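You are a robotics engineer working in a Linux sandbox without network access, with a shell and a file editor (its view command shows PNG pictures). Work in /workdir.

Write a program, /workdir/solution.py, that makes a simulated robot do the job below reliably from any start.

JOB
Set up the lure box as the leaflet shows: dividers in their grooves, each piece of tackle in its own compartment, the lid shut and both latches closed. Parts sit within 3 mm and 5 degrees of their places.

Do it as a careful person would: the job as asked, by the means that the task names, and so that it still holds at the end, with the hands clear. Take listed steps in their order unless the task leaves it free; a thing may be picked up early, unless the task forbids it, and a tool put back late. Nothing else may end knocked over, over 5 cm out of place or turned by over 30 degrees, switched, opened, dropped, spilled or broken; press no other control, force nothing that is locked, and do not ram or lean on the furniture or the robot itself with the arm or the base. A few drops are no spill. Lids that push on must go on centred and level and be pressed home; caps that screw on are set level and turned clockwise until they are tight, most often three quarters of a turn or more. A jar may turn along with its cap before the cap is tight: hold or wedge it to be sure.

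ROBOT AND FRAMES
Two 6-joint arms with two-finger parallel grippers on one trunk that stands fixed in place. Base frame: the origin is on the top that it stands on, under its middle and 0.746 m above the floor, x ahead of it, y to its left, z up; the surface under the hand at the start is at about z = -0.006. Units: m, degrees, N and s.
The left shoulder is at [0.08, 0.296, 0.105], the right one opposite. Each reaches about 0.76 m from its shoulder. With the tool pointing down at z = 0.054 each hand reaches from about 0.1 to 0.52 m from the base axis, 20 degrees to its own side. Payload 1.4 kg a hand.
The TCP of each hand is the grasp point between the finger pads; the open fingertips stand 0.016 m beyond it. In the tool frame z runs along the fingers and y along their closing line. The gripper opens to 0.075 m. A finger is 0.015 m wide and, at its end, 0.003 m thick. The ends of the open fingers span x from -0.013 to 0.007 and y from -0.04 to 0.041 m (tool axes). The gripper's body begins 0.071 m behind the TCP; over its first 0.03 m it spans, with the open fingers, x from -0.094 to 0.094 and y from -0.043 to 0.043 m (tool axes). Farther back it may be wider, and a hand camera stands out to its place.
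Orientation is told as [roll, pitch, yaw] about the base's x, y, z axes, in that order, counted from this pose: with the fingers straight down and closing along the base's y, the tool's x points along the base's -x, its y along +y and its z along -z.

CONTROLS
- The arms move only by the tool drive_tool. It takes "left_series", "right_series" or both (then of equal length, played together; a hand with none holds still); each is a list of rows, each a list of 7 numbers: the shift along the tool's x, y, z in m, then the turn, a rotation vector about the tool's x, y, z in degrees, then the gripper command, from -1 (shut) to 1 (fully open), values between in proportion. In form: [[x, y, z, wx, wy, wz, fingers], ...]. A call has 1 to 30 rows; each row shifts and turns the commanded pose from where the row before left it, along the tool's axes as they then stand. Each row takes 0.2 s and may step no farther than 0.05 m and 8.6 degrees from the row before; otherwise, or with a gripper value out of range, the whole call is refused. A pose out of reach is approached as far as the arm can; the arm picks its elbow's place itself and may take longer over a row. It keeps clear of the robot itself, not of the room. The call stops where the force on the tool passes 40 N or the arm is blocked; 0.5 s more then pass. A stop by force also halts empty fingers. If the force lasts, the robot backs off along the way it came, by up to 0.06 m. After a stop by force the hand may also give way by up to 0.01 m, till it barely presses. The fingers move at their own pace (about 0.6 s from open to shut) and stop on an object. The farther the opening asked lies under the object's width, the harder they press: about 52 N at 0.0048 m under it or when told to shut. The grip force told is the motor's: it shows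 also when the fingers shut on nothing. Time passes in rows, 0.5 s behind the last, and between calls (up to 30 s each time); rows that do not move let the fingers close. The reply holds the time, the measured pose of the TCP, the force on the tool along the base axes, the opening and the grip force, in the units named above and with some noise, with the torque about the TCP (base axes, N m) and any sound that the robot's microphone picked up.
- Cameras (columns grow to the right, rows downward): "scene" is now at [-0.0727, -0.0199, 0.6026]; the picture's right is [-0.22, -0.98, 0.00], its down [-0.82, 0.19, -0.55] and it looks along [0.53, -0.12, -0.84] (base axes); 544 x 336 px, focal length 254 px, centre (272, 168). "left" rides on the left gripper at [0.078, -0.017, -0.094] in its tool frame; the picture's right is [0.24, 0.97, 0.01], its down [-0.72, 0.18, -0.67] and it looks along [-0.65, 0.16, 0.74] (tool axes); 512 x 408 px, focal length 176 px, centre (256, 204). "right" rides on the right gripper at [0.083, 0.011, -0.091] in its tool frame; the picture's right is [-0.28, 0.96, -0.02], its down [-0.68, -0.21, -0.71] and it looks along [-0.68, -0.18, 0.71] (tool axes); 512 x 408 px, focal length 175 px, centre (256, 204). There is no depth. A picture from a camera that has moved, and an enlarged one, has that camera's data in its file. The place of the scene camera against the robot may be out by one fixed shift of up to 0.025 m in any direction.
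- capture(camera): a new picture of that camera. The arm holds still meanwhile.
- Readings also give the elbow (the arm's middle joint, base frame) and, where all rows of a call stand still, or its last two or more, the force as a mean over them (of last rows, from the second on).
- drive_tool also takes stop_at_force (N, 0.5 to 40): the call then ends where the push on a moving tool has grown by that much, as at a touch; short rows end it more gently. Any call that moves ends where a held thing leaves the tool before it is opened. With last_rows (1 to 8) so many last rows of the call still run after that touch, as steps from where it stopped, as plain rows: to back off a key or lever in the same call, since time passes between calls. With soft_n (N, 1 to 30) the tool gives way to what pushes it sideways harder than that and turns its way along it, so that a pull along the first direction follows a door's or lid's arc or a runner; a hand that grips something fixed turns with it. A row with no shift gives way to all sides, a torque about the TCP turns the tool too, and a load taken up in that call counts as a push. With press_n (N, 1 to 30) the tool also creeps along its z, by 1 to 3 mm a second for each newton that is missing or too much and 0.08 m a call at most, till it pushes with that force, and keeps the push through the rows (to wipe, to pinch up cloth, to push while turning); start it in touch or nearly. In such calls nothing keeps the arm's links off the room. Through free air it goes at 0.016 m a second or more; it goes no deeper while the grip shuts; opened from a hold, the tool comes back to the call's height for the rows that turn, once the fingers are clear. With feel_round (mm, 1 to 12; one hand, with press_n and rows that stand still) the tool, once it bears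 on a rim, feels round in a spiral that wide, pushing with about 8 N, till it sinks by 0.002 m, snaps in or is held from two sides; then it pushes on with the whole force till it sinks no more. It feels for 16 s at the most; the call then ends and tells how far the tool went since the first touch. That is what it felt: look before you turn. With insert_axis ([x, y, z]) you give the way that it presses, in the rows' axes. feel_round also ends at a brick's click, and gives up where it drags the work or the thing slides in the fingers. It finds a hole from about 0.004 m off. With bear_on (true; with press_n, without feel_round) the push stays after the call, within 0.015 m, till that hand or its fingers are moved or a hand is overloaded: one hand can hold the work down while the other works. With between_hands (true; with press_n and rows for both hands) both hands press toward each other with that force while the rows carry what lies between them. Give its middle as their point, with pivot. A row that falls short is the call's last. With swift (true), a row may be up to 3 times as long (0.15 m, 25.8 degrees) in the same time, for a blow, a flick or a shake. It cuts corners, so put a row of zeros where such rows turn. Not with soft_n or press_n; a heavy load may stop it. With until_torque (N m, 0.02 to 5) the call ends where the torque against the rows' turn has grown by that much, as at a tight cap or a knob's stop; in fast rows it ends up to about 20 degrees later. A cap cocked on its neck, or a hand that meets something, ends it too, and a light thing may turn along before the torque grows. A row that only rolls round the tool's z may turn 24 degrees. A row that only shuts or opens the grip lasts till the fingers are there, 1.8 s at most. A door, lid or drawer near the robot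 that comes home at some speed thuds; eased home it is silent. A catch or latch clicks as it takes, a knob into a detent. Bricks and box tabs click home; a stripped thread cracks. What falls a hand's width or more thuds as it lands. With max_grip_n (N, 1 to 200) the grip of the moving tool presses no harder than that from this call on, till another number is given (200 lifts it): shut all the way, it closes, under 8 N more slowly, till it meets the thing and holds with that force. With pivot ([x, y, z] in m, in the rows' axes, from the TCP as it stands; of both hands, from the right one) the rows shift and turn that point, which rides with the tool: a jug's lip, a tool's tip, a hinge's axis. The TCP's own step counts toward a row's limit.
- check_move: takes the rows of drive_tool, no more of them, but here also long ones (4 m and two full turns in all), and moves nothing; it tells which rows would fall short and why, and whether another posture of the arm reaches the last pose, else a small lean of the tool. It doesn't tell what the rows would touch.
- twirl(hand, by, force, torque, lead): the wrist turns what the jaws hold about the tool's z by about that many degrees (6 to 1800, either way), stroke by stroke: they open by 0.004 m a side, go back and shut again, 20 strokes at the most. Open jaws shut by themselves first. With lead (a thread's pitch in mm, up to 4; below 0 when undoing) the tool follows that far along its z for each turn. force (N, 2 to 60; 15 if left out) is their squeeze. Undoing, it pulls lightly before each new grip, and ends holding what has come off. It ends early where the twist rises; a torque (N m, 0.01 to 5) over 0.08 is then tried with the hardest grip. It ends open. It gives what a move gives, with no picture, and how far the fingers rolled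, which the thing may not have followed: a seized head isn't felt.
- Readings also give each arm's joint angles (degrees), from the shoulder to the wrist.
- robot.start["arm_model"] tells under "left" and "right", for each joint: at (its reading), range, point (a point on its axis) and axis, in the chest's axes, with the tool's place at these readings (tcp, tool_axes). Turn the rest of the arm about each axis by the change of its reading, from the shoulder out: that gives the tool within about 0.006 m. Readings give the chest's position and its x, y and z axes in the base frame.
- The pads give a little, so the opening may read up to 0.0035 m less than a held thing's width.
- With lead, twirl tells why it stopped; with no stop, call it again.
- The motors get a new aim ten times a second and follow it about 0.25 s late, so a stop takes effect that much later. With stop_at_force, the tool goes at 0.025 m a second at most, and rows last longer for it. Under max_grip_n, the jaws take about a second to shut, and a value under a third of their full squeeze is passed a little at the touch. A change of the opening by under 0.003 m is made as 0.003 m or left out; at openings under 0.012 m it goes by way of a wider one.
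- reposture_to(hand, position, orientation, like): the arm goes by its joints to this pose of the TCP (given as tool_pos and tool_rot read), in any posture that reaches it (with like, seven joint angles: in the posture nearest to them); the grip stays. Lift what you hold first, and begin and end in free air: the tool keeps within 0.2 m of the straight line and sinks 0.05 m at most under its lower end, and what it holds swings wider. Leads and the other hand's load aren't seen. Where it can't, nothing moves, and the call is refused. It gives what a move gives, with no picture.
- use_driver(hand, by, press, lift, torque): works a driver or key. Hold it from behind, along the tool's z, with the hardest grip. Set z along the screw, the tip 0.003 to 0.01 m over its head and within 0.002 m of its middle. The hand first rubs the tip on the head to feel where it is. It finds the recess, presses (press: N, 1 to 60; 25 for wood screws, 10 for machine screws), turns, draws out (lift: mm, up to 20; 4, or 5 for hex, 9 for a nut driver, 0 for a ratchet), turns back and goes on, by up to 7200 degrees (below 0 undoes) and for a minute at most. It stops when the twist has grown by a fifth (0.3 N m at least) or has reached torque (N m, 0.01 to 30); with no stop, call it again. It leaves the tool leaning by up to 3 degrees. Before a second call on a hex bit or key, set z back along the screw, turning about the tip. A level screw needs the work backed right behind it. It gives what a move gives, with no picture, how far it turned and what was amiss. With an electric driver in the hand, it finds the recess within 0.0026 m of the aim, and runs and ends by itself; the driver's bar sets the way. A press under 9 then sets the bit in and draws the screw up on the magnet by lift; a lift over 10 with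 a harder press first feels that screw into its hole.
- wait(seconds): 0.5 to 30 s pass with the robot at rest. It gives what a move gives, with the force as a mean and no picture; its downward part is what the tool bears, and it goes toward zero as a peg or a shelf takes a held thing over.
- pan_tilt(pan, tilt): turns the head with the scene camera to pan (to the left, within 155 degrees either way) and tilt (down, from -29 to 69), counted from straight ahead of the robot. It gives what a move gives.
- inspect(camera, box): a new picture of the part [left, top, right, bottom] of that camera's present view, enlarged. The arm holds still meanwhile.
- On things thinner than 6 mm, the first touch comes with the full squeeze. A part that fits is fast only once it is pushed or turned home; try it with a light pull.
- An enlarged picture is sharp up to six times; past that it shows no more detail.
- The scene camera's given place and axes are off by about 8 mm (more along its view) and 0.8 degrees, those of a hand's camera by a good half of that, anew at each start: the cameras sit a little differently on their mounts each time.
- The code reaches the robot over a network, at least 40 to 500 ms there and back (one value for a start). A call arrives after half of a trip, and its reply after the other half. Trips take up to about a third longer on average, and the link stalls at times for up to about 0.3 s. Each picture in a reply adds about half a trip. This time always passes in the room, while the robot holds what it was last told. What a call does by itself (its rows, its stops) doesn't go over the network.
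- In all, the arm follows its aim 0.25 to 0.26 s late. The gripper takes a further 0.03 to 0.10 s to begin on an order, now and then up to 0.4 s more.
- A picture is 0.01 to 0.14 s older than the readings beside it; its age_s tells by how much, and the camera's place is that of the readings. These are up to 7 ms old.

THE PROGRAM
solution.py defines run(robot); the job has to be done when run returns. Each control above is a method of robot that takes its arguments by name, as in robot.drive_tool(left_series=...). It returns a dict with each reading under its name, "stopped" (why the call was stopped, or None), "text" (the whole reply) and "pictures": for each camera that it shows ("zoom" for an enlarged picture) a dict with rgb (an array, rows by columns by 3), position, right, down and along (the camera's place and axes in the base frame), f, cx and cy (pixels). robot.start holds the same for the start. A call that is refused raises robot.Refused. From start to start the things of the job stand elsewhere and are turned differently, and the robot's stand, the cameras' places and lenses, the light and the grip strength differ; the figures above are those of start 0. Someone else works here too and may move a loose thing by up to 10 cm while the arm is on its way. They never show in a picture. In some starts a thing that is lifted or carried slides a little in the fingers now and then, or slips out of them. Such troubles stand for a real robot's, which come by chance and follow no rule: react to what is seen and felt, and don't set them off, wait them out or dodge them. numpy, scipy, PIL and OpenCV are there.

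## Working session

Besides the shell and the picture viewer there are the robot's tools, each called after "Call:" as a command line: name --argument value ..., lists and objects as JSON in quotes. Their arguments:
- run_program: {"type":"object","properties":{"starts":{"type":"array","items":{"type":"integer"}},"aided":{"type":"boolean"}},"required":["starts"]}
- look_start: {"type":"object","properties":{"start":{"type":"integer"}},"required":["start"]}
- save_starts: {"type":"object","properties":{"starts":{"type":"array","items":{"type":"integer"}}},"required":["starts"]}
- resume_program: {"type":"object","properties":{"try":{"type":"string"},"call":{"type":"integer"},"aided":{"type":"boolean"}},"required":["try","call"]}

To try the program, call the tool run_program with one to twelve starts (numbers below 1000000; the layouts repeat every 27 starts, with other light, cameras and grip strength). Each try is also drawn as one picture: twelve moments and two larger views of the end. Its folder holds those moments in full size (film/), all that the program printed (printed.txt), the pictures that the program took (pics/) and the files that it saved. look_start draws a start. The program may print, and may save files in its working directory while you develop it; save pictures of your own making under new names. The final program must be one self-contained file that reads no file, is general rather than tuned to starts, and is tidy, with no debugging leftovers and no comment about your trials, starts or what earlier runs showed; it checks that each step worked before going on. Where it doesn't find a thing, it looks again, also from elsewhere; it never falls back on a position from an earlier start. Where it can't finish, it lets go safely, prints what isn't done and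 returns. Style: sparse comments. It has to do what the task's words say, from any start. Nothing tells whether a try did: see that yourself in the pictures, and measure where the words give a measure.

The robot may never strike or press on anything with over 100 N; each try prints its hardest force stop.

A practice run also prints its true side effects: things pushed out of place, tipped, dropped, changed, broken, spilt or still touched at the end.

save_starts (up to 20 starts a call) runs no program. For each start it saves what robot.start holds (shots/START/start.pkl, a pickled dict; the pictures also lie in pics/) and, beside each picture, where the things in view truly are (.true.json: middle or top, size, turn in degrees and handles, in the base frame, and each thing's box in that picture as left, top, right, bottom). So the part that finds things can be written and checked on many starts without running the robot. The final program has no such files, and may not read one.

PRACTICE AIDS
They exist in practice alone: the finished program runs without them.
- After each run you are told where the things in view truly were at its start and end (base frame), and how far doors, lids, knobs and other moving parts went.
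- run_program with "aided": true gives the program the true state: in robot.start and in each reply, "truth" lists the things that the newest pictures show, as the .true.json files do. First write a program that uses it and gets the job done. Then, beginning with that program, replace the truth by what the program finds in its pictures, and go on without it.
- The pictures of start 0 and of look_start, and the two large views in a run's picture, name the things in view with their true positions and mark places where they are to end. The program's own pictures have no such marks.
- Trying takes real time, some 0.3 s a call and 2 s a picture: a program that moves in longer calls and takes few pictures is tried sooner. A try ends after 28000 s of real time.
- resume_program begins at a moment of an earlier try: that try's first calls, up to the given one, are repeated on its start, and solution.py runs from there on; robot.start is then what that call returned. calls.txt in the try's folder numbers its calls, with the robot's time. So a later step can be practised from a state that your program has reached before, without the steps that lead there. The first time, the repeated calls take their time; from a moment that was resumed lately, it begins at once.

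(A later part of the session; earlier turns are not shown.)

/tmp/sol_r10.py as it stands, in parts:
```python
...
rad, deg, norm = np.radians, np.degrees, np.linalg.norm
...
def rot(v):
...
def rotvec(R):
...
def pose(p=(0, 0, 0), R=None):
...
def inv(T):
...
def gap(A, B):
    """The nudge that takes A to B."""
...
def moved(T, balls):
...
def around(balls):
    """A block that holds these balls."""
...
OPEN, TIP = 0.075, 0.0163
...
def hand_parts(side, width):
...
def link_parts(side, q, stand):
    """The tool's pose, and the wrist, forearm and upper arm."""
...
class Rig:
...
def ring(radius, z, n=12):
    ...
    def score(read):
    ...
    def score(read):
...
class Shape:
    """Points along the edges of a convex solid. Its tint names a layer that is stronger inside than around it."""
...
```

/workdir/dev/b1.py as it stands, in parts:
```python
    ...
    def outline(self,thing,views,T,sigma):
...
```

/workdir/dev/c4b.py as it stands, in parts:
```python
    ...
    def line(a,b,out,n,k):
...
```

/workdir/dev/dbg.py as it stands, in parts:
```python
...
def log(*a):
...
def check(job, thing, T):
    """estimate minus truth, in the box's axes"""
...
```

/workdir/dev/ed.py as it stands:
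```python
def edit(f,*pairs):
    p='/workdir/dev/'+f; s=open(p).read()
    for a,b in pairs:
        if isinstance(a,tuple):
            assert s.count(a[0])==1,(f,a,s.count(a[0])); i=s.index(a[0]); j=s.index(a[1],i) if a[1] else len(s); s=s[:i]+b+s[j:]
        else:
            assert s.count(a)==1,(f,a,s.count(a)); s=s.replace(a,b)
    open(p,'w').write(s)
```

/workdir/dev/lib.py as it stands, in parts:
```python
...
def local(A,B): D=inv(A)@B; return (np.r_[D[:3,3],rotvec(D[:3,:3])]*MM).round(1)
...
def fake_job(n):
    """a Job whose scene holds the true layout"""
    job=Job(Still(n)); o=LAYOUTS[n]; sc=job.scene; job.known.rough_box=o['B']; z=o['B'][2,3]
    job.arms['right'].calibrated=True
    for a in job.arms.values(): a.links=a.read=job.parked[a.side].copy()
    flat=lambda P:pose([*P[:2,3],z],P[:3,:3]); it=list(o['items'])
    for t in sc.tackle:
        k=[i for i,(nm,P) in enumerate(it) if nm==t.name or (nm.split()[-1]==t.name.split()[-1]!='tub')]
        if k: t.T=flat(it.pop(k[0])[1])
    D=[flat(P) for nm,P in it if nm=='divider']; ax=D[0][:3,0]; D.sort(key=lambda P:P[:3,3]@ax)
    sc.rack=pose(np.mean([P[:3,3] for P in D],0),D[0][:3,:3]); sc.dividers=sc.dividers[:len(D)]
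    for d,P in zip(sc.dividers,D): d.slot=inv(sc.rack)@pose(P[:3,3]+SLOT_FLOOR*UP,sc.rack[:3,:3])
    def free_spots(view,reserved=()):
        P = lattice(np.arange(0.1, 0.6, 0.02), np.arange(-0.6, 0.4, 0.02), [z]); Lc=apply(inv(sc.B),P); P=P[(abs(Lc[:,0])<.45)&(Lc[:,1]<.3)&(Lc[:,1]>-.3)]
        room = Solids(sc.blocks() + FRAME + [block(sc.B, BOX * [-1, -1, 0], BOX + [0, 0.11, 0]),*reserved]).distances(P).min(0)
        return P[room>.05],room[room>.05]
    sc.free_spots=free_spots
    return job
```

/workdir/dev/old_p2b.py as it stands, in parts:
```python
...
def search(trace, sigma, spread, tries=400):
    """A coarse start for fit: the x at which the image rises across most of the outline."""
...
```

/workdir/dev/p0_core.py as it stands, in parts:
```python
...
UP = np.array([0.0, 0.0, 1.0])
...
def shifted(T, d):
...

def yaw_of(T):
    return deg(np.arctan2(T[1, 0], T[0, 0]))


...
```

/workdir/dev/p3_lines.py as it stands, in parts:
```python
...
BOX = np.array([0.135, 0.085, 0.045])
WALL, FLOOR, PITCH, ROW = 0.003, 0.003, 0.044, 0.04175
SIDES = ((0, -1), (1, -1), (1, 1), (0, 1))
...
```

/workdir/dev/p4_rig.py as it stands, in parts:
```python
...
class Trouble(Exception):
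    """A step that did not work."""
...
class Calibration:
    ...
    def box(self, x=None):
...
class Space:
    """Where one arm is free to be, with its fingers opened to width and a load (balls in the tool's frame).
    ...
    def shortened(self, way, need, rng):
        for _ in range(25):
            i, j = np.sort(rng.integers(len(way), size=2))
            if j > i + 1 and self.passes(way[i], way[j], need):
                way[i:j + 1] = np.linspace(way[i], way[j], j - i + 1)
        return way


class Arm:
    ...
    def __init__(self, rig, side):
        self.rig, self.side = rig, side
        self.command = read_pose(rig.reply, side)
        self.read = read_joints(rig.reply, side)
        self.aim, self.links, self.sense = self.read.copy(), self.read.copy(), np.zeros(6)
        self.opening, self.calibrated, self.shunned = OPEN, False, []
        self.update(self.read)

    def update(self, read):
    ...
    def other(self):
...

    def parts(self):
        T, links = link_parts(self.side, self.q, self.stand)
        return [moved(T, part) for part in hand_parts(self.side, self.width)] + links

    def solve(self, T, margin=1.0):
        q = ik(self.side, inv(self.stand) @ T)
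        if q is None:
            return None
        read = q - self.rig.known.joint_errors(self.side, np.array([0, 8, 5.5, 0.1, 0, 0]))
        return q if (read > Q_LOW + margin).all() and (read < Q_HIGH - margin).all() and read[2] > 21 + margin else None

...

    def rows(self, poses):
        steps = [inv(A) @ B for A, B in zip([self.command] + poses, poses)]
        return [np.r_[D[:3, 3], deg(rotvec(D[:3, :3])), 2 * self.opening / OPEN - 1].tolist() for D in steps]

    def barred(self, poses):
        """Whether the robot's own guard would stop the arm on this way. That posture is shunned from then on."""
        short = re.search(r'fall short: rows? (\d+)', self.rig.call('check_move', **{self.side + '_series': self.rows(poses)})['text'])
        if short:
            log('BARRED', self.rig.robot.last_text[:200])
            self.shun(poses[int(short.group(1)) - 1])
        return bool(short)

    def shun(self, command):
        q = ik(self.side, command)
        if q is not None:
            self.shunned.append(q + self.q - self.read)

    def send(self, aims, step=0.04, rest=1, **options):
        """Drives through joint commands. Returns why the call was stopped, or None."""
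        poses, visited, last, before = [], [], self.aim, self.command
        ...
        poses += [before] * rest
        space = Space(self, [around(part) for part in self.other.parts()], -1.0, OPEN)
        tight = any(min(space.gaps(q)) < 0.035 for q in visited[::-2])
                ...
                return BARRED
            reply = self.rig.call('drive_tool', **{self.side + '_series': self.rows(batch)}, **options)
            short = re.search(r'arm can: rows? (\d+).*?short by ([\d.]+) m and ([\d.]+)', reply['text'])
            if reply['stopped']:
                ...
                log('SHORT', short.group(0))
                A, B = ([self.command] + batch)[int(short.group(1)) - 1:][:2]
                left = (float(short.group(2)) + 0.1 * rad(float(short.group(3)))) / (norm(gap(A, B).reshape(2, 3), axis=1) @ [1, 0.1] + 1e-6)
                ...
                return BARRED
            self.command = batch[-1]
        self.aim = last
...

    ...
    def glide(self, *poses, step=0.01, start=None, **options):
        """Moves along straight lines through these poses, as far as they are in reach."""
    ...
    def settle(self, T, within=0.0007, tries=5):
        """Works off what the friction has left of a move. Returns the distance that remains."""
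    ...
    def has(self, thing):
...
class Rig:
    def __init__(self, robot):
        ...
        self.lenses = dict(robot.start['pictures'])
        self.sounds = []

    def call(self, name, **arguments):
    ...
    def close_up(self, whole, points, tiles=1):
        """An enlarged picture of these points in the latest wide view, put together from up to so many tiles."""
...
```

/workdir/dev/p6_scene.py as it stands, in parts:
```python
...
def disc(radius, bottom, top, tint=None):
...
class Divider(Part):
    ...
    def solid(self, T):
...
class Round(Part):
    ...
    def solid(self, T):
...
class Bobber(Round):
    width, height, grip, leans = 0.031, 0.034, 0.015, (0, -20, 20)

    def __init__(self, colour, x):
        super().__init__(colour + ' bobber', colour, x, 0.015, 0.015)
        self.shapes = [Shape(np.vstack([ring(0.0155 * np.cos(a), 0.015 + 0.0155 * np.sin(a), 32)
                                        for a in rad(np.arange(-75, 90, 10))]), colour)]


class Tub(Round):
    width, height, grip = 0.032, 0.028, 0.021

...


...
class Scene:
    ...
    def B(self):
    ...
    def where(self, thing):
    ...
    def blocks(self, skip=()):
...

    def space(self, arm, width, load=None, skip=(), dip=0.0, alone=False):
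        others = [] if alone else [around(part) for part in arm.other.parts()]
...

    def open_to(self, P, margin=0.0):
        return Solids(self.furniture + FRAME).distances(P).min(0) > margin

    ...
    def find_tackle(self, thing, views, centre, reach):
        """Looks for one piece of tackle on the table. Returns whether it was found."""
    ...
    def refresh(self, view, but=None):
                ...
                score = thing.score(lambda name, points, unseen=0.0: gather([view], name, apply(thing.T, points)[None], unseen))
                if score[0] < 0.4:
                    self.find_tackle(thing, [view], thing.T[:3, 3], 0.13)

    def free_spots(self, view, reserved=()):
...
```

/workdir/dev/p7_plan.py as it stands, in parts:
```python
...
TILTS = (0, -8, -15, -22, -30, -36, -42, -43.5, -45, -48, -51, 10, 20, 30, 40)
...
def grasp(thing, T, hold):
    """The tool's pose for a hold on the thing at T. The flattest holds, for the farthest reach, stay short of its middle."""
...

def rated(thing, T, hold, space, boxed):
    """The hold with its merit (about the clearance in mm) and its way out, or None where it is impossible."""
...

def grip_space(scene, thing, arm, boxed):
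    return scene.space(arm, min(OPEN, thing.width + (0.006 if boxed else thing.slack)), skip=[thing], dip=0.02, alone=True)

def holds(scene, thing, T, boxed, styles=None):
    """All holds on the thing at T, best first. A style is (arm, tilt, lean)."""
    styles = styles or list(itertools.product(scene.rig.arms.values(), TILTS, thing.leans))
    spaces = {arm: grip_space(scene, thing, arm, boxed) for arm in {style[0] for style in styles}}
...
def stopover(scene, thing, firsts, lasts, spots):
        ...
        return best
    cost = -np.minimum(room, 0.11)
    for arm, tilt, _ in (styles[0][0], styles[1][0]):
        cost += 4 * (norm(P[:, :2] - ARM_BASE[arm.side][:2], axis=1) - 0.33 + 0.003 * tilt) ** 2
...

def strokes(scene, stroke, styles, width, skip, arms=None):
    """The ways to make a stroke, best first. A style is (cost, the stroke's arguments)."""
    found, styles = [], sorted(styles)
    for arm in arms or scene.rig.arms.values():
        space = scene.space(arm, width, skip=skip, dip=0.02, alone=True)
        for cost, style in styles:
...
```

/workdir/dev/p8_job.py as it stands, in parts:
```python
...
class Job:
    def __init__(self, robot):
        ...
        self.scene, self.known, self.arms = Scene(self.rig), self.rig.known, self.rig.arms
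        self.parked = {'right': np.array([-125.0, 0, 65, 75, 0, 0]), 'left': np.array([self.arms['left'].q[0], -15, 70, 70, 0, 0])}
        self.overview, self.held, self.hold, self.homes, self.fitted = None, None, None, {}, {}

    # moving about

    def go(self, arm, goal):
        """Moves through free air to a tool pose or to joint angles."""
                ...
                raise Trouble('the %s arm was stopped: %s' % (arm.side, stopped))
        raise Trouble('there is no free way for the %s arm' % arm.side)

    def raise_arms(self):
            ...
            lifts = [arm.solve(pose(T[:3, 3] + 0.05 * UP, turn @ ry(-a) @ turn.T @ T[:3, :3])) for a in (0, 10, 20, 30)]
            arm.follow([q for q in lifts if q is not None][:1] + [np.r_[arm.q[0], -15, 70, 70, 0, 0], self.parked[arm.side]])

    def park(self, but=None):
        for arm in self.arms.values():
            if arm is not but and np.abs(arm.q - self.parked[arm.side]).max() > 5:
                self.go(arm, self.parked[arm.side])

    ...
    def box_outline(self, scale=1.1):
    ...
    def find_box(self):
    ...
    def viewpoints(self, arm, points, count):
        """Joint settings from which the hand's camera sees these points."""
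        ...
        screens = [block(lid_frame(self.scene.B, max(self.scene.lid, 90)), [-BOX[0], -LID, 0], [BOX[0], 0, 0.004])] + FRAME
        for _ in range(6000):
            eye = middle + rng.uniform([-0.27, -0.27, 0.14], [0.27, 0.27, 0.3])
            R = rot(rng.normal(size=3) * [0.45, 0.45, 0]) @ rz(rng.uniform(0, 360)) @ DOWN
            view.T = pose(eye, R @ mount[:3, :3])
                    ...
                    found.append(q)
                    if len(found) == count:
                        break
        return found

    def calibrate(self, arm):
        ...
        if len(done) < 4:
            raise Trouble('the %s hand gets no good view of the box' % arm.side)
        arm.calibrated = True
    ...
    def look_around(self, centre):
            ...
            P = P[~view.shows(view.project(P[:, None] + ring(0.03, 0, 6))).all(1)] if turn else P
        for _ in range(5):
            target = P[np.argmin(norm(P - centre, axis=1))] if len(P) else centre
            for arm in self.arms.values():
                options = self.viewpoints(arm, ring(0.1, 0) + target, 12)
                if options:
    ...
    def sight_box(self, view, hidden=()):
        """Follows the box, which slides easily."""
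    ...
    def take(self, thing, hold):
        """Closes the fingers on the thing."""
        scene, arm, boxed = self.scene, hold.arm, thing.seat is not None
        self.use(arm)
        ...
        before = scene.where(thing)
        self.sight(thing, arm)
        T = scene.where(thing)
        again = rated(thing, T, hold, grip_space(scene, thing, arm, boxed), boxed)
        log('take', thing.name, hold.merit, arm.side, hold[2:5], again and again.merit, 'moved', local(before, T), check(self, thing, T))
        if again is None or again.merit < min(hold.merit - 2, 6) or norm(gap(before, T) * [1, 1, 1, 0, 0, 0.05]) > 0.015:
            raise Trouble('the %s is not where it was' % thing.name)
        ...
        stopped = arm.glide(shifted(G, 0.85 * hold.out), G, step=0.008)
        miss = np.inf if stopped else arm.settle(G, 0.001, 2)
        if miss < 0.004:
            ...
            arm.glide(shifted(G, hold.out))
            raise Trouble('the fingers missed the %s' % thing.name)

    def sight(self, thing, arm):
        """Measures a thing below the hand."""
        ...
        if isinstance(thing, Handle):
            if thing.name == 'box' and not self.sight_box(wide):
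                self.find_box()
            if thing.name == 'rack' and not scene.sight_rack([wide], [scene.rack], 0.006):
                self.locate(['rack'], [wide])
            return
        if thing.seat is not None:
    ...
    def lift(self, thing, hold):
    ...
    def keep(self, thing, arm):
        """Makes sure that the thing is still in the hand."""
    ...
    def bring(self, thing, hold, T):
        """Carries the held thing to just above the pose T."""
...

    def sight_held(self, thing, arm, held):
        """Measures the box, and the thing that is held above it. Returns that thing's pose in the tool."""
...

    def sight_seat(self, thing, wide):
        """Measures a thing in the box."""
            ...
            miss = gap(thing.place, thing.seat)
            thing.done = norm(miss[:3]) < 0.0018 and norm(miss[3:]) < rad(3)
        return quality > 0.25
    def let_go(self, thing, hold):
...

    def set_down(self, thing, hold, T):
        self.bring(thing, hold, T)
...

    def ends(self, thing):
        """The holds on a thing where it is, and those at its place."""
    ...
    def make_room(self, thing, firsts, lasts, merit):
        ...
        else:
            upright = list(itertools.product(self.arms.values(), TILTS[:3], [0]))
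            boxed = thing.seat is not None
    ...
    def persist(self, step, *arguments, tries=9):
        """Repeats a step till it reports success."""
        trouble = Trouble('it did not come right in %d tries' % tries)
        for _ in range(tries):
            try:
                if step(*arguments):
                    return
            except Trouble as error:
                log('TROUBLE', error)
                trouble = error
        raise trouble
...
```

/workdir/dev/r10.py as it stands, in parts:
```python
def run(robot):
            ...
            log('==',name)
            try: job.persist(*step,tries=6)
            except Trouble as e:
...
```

```bash
cd /workdir/dev; cat > e1.py <<'EOF'
from ed import edit
edit('p3_lines.py',("0.003, 0.003, 0.044, 0.04175","0.003, 0.004, 0.044, 0.04175"))
edit('p4_rig.py',
(("    def rows(self, poses):","    def shun(self, command):"),'''    def rows(self, poses):
        """Rows for these poses, rounded as the robot rounds them, and the commands before and after each."""
        rows, commands = [], [self.command]
        for T in poses:
            D = inv(commands[-1]) @ T
            shift, turn = D[:3, 3].round(4), deg(rotvec(D[:3, :3])).round(2)
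            rows.append(np.r_[shift, turn, 2 * self.opening / OPEN - 1].tolist())
            commands.append(commands[-1] @ pose(shift, rot(rad(turn))))
        return {self.side + '_series': rows}, commands

    def barred(self, poses):
        """Whether the robot's own guard would stop the arm on this way. That posture is shunned from then on."""
        short = re.search(r'fall short: rows? (\\d+)', self.rig.call('check_move', **self.rows(poses)[0])['text'])
        if short:
            log('BARRED', self.rig.robot.last_text[:200])
            self.shun(poses[int(short.group(1)) - 1])
        return bool(short)

'''),
("""            reply = self.rig.call('drive_tool', **{self.side + '_series': self.rows(batch)}, **options)
""","""            rows, commands = self.rows(batch)
            reply = self.rig.call('drive_tool', **rows, **options)
"""),
("A, B = ([self.command] + batch)[int(short.group(1)) - 1:][:2]","A, B = commands[int(short.group(1)) - 1:][:2]"),
("self.command = batch[-1]","self.command = commands[-1]"),
("""        self.opening, self.calibrated, self.shunned = OPEN, False, []
""","""        self.opening, self.calibrated, self.shunned = OPEN, False, []
        self.parked = np.array([-125.0, 0, 65, 75, 0, 0] if side == 'right' else [self.read[0], -15, 70, 70, 0, 0])
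"""),
(("    def parts(self):","    def solve("),'''    def parts(self, q=None):
        T, links = link_parts(self.side, self.q if q is None else q, self.stand)
        return [moved(T, part) for part in hand_parts(self.side, self.width)] + links

'''))
edit('p6_scene.py',
(("        self.shapes = [Shape(np.vstack([ring(0.0155","class Tub"),'''        rings = [ring(0.0155 * np.cos(a), 0.014 + 0.0155 * np.sin(a), 32) for a in rad(np.arange(-64, 90, 12))]
        self.shapes = [Shape(np.vstack(rings[4:]), colour), Shape(np.vstack(rings)), disc(0.003, 0.0339, 0.034)]


'''),
("0.031, 0.034, 0.015, (0, -20, 20)","0.031, 0.034, 0.014, (0, -20, 20)"),
(("    def space(self, arm, width","    def open_to"),'''    def space(self, arm, width, load=None, skip=(), dip=0.0, planning=False):
        """The arm's free space. For planning, the other arm counts as parked."""
        others = [around(part) for part in arm.other.parts(arm.other.parked if planning else None)]
        return Space(arm, self.blocks(skip) + others, self.z, width, load, dip)

'''),
("""                if score[0] < 0.4:
                    self.find_tackle(thing, [view], thing.T[:3, 3], 0.13)
""","""                before = thing.T
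                if score[0] < 0.4 and self.find_tackle(thing, [view], before[:3, 3], 0.13) and norm(gap(before, thing.T)[:3]) < 0.015:
                    thing.T = before
"""))
edit('p7_plan.py',("skip=[thing], dip=0.02, alone=True","skip=[thing], dip=0.02, planning=True"),("skip=skip, dip=0.02, alone=True","skip=skip, dip=0.02, planning=True"),
("""    cost = -np.minimum(room, 0.11)
""","""    start = firsts[0].arm.T if scene.where(thing) is None else scene.where(thing)
    cost = 0.08 * (norm(P - start[:3, 3], axis=1) + norm(P - scene.B[:3, 3], axis=1)) - np.minimum(room, 0.11)
"""),
('''def rated(''','''def in_hand(thing, T, hold, tool):
    """The pose in the tool of a thing that was at T when the fingers closed on it and centred it."""
    miss = inv(tool) @ grasp(thing, T, hold)
    return pose(miss[:3, 3] * [1, 0, 1], rot(rotvec(miss[:3, :3]) * [0, 1, 0])) @ inv(grasp(thing, pose(), hold))


def rated('''))
EOF
python3 e1.py; grep -n "alone" p*.py h*.py | head; grep ' home \| set ' ../runs/028_start1*/out.txt | cut -d: -f2 | grep -A1 home | grep -v '^--' | cut -c1-100; grep -h BARRED ../runs/028_start119/out.txt | head -1
```

```text
72 96 home [-0.36  -0.715  1.129] [-0.9, 1.8, 6.8]
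73 98 set [0.276 0.076 1.43 ]
101 133 home [0.162 0.099 1.527] [1.2, 2.7, 9.3]
102 134 set [0.196 0.123 1.557]
129 176 home [0.128 0.499 0.34 ] [2.2, 1.4, 6.2]
130 179 set [0.079 0.539 0.564]
159 216 home [-1.217  1.011  2.496] [2.9, 1.0, 8.9]
160 218 set [-0.937  0.978  2.636]
219 298 home [-0.069  0.54   1.143] [0.2, 0.4, 8.6]
220 299 set [-0.014  0.585  1.203]
247 328 home [-0.044  0.284  0.332] [5.3, 5.0, 3.6]
248 330 set [0.202 0.704 0.095]
276 367 home [ 0.193  0.501 -1.091] [1.8, 0.4, 7.5]
277 369 set [ 0.24   0.544 -0.527]
304 397 home [-0.814  0.021  1.183] [3.2, 4.5, 8.1]
305 398 set [-0.611  0.182  1.41 ]
127 124 home [ 0.565 -0.515  0.758] [2.0, 0.1, 7.9]
128 126 set [ 0.806 -0.401  0.979]
156 164 home [0.066 0.694 0.415] [0.8, -0.6, 6.6]
157 165 set [0.054 0.571 0.376]
183 202 home [-0.004  0.38   0.793] [3.5, -1.1, 6.7]
184 204 set [0.076 0.405 0.602]
210 242 home [ 0.371 -0.122  0.897] [1.2, 0.5, 6.5]
211 243 set [ 0.369 -0.122  0.895]
236 274 home [-0.079  1.216  0.809] [0.5, -0.3, 5.1]
237 276 set [0.066 0.935 1.408]
265 310 home [-0.211  1.755  0.537] [3.5, -0.7, 6.8]
266 313 set [0.435 0.796 1.164]
537 582 BARRED right hand would fall short: row 3, 4, 5, 6 (row 3: the arm would meet the robot's body; short by 0.005 m and 0.0 degrees; no clear posture reaches the last pose from here; it does with the tool turne
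```

```bash
cd /workdir/dev; cat > e2.py <<'EOF'
from ed import edit
edit('p7_plan.py',(("def in_hand(","def rated("),'''def offset_in(tool, G):
    """How far a thing sits off its hold when the fingers close at tool instead of G; they centre it on their line."""
    miss = inv(tool) @ G
    return pose(miss[:3, 3] * [1, 0, 1], rot(rotvec(miss[:3, :3]) * [0, 1, 0]))


'''),
("itertools.product(scene.rig.arms.values(), TILTS, thing.leans)","itertools.product(scene.rig.able, TILTS, thing.leans)"),
("def strokes(scene, stroke, styles, width, skip, arms=None):","def strokes(scene, stroke, styles, width, skip):"),
("for arm in arms or scene.rig.arms.values():","for arm in scene.rig.able:"))
edit('p4_rig.py',("        self.sounds = []\n","        self.able, self.sounds = list(self.arms.values()), []\n"))
edit('p8_job.py',
(("        self.parked = {","\n    # moving about"),'''        self.overview, self.homes, self.fitted = None, {}, {}
        self.held, self.hold, self.offset = None, None, pose()
'''),
("""        raise Trouble('there is no free way""","""        if way is None and q is not None and q is not arm.parked:
            arm.shunned.append(q)
        raise Trouble('there is no free way"""),
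("-15, 70, 70, 0, 0], self.parked[arm.side]])","-15, 70, 70, 0, 0], arm.parked])"),
("""self.parked[arm.side]).max() > 5:
                self.go(arm, self.parked[arm.side])""","""arm.parked).max() > 5:
                self.go(arm, arm.parked)"""),
("""        for _ in range(6000):
            eye = middle + rng.uniform([-0.27, -0.27, 0.14], [0.27, 0.27, 0.3])
""","""        for far in np.maximum(np.linspace(0.14, 0.5, 15000), 0.27):
            eye = middle + rng.uniform([-far, -far, far / 2], [far, far, far / 2 + 0.16])
"""),
("""                    if len(found) == count:
                        break
""","""            if len(found) >= (count if far < 0.28 else count / 3):
                break
"""),
("""            raise Trouble('the %s hand gets no good""","""            if arm.side == 'left':
                self.rig.able.remove(arm)
            raise Trouble('the %s hand gets no good"""),
(("        for _ in range(5):\n            target =","                options = self.viewpoints(arm, ring"),'''        for _ in range(8):
            unseen = (norm(P[:, None] - P, axis=2) < 0.1).sum(1)
            target = P[np.argmax(np.minimum(unseen, 12) * np.exp(-norm(P - centre, axis=1) / 0.25))] if len(P) else centre
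            for arm in self.rig.able:
'''),
('''        """Closes the fingers on the thing."""
''','''        """Closes the fingers on the thing, unless a closer look shows it in its place. Returns whether they did."""
'''),
("""        self.sight(thing, arm)
        T = scene.where(thing)
""","""        self.sight(thing, arm)
        if thing.done:
            return False
        T = scene.where(thing)
"""),
("""            raise Trouble('the fingers missed the %s' % thing.name)
""","""            raise Trouble('the fingers did not get hold of the %s' % thing.name)
        self.offset = offset_in(arm.T, G)
        return True
"""),
("arm.settle(G, 0.001, 2)","arm.settle(G, 0.001, 3)"),
(("    def sight_held(","    def sight_seat("),'''    def sight_held(self, thing, hold):
        """Measures the box, and how the thing above it sits in the fingers. Returns whether the box was there."""
        arm, G = hold.arm, grasp(thing, pose(), hold)
        before = arm.T @ self.offset @ inv(G)
        near, load = moved(before, thing.balls + [0, 0, 0, 0.015]), [thing.solid(before)]
        wide = self.rig.wide(arm.side)
        if not self.sight_box(wide, load):
            self.find_box()
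            return False
        views = [self.rig.close_up(wide, near), self.rig.close_up(self.rig.wide('scene'), np.vstack([near[:, :3], self.box_outline()]), 2)]
        if not self.sight_box(views[1], load):
            views.pop()
        if isinstance(thing, Divider):
            sigma = [0.0006, 0.003, 0.002, 0.03, 0.012, 0.01]
        else:
            sigma = [0.002, 0.002, 0.0015] + ([0, 0, 0] if thing.alike else [0, 0.05, 0.05])
        T, quality = self.scene.outline(thing, views, before, sigma)
        log('held', quality, local(before, T), check(self, thing, T))
        if quality > 0.25:
            self.offset = inv(arm.T) @ T @ G
        return True

'''),
("def sight_seat(self, thing, wide):","def sight_seat(self, thing, wide, within=0.0017):"),
("norm(miss[:3]) < 0.0018 and","norm(miss[:2]) < within and miss[2] < within + 0.0008 and"),
(("    def set_down(","    def ends("),'''    def tool_for(self, thing, hold, T):
        """The tool's pose that has the held thing at T."""
        return grasp(thing, T, hold) @ inv(self.offset)

    def set_down(self, thing, hold, T):
        self.bring(thing, hold, T)
        hold.arm.glide(shifted(self.tool_for(thing, hold, T), -0.0005 * UP), step=0.005)
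        self.let_go(thing, hold)
        thing.T = T

    def lower(self, arm, P):
        """Comes down to just above the pose P. Returns whether nothing was in the way."""
        arm.settle(shifted(P, 0.044 * UP), 0.0006, 6)
        log('hover', gap(P, arm.T)[:3] @ self.scene.B[:3, :3] * 1000)
        for height, step in ((0.031, 0.004), (0.014, 0.006), (0.003, 0.004)):
            goal = shifted(P, height * UP)
            stopped = arm.glide(goal, step=step)
            log('down', height, stopped, gap(goal, arm.T)[:3] @ self.scene.B[:3, :3] * 1000, self.rig.reply[arm.side + '_wrist_force'])
            if not stopped and 0.003 < gap(goal, arm.T)[2] < 0.006:
                arm.settle(goal, 0.002, 1)
            if stopped or gap(goal, arm.T)[2] > 0.0035:
                return False
        return True

    def leave(self, thing, hold, P):
        """Sets the thing on the box's floor at the tool pose P, lets go and checks how it sits."""
        arm = hold.arm
        if isinstance(thing, Divider):
            for depth in (0.006, 0.012, 0.02):
                stopped = arm.glide(shifted(P, -depth * UP), step=0.004)
                log('home', gap(P, arm.T)[:3] @ self.scene.B[:3, :3] * 1000, self.rig.reply[arm.side + '_wrist_force'])
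                if stopped or gap(P, arm.T)[2] < 0.0018:
                    break
            arm.glide(P, step=0.003)
        else:
            arm.settle(shifted(P, 0.0015 * UP), 0.0007, 7)
        log('set', gap(P, arm.T)[:3] @ self.scene.B[:3, :3] * 1000)
        self.let_go(thing, hold)
        thing.seat = thing.place
        self.sight(thing, arm)

    def set_in(self, thing, hold):
        """Lowers the held thing into its place in the box."""
        scene, arm = self.scene, hold.arm
        for nudge in ([0, 0], [0, 0], [0, 0.0015], [0, -0.0015], [0.0012, 0], [-0.0012, 0], [0, 0.003], [0, -0.003]):
            if norm(gap(arm.T, shifted(grasp(thing, scene.B @ thing.place, hold), hold.out))[:3]) > 0.012:
                self.bring(thing, hold, scene.B @ thing.place)
            if self.sight_held(thing, hold):
                P = self.tool_for(thing, hold, scene.B @ pose([*nudge, 0]) @ thing.place)
                if self.lower(arm, P) and arm.has(thing):
                    return self.leave(thing, hold, P)
                arm.glide(shifted(P, hold.out), rest=2)
                self.keep(thing, arm)
        raise Trouble('the %s does not go into its place' % thing.name)

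    def move_on(self, thing, legs, stop):
        """Takes the thing to its place in the box, or to a stop on the table."""
        _, first, last = legs[0]
        if self.held is not thing:
            if not self.take(thing, first):
                return
            if stop is None and thing in self.scene.tackle and thing.seat is not None and apart(thing.seat, thing.place) < 0.012:
                P = self.tool_for(thing, first, self.scene.B @ thing.place)
                first.arm.glide(shifted(P, 0.004 * UP), step=0.004)
                return self.leave(thing, first, P)
            self.lift(thing, first)
        if stop is None:
            self.set_in(thing, last)
        else:
            self.set_down(thing, last, stop)

'''),
("norm(gap(before, T) * [1, 1, 1, 0, 0, 0.05]) > 0.015","apart(before, T) > 0.015"),
("itertools.product(self.arms.values(), TILTS[:3], [0])","itertools.product(self.rig.able, TILTS[:3], [0])"),
("""        self.sight_box(wide)
        for thing in things:
            self.sight_seat(thing, wide)
        return True
""","""        if not self.sight_box(wide):
            self.find_box()
            return False
        for thing in things:
            thing.done = self.sight_seat(thing, wide, 0.0022) and thing.done
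        for thing in things:
            self.persist(self.stow, thing)
        return True
"""),
("tries=9","tries=12"),
("""                    return
            except Trouble as error:
""","""                    return
                trouble = Trouble('it did not come right in %d tries' % tries)
            except Trouble as error:
"""),
("""        trouble = Trouble('it did not come right in %d tries' % tries)
        for _ in""","""        for _ in"""))
edit('p0_core.py',("def yaw_of(T):",'''def apart(A, B):
    """The distance between two poses, with a turn counted as its way at 5 cm from the axis."""
    return norm(gap(A, B) * [1, 1, 1, 0.05, 0.05, 0.05])


def yaw_of(T):'''))
edit('lib.py',("job.parked[a.side].copy()","a.parked.copy()"))
edit('r10.py',("job.persist(*step,tries=6)","job.persist(*step,tries=9)"))
EOF
python3 e2.py && ./mk.sh r10; grep -n "parked" p8_job.py; cat h4.py | head -50
```

```text
28:        if way is None and q is not None and q is not arm.parked:
36:            arm.follow([q for q in lifts if q is not None][:1] + [np.r_[arm.q[0], -15, 70, 70, 0, 0], arm.parked])
40:            if arm is not but and np.abs(arm.q - arm.parked).max() > 5:
41:                self.go(arm, arm.parked)
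import sys,time; sys.path.insert(0,'/workdir/dev')
from lib import *
import lib
from multiprocessing import Pool
def one(n):
    job=fake_job(n); sc=job.scene; t0=time.time(); o=[]
    v=job.rig.view('scene',job.rig.lenses['scene']); v.hidden[:]=255; job.look_over=lambda:v
    def move_on(t,legs,stop):
        m,a,b=legs[0]; o.append(('(%.0f%s)' if stop is not None else '%.0f%s')%(min(a.merit,b.merit),a.arm.side[0].replace('r','')+'!'*(a.tilt<-42)))
        t.slot=None; t.T=stop; t.seat=t.place if stop is None else None; t.done=stop is None; a.arm.calibrated=True
    def slide(body,goals,worth,spared=None):
        movable=[t for t in sc.tackle if t is not spared and t.T is not None and top(holds(sc,t,t.T,False))>3]; t1=time.time()
        p=best_slide(sc,body,goals,worth,v,movable)
        if p is None: o.append('noslide-'+body+'%.0fs'%(time.time()-t1)); return False
        job.homes.setdefault(body,sc.pose_of(body)); d=local(sc.pose_of(body),p.goal)
        o.append('<%s %.0f,%.0f,%.0f m%.0f h%.0f%s %s %.0fs>'%(body,*d[[0,1,5]],p.merit,p.hold.merit,p.hold.arm.side[0],','.join(t.name for t in p.in_the_way),time.time()-t1))
        lane=[around(moved(T,OUTLINES[body])) for T in between(sc.pose_of(body),p.goal,4)]
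        for t in p.in_the_way:
            _,legs,stop=stopover(sc,t,*job.ends(t),sc.free_spots(v,lane))
            if not legs: raise Trouble('in the way')
            move_on(t,legs,stop)
        if body=='box': job.known.move_box(p.goal)
        else: sc.rack=p.goal
        return True
    job.move_on,job.slide=move_on,slide; job.locate=lambda *a:False
    for name,step,*a in list(job.steps())[1:-4]:
        try:
            for k in range(5):
                if step(*a): break
            else: o.append('LOOP')
        except Trouble as e: o.append('[%s]'%e)
        except ValueError: o.append('[err]')
        if name=='fit divider 6': o.append('|')
    return '%d %s %.0fs'%(n,' '.join(o),time.time()-t0)
with Pool(2) as P:
    for r in P.imap(one,[int(a) for a in sys.argv[1:]] or list(range(108,135))+[140,146]): print(r,flush=True)
```

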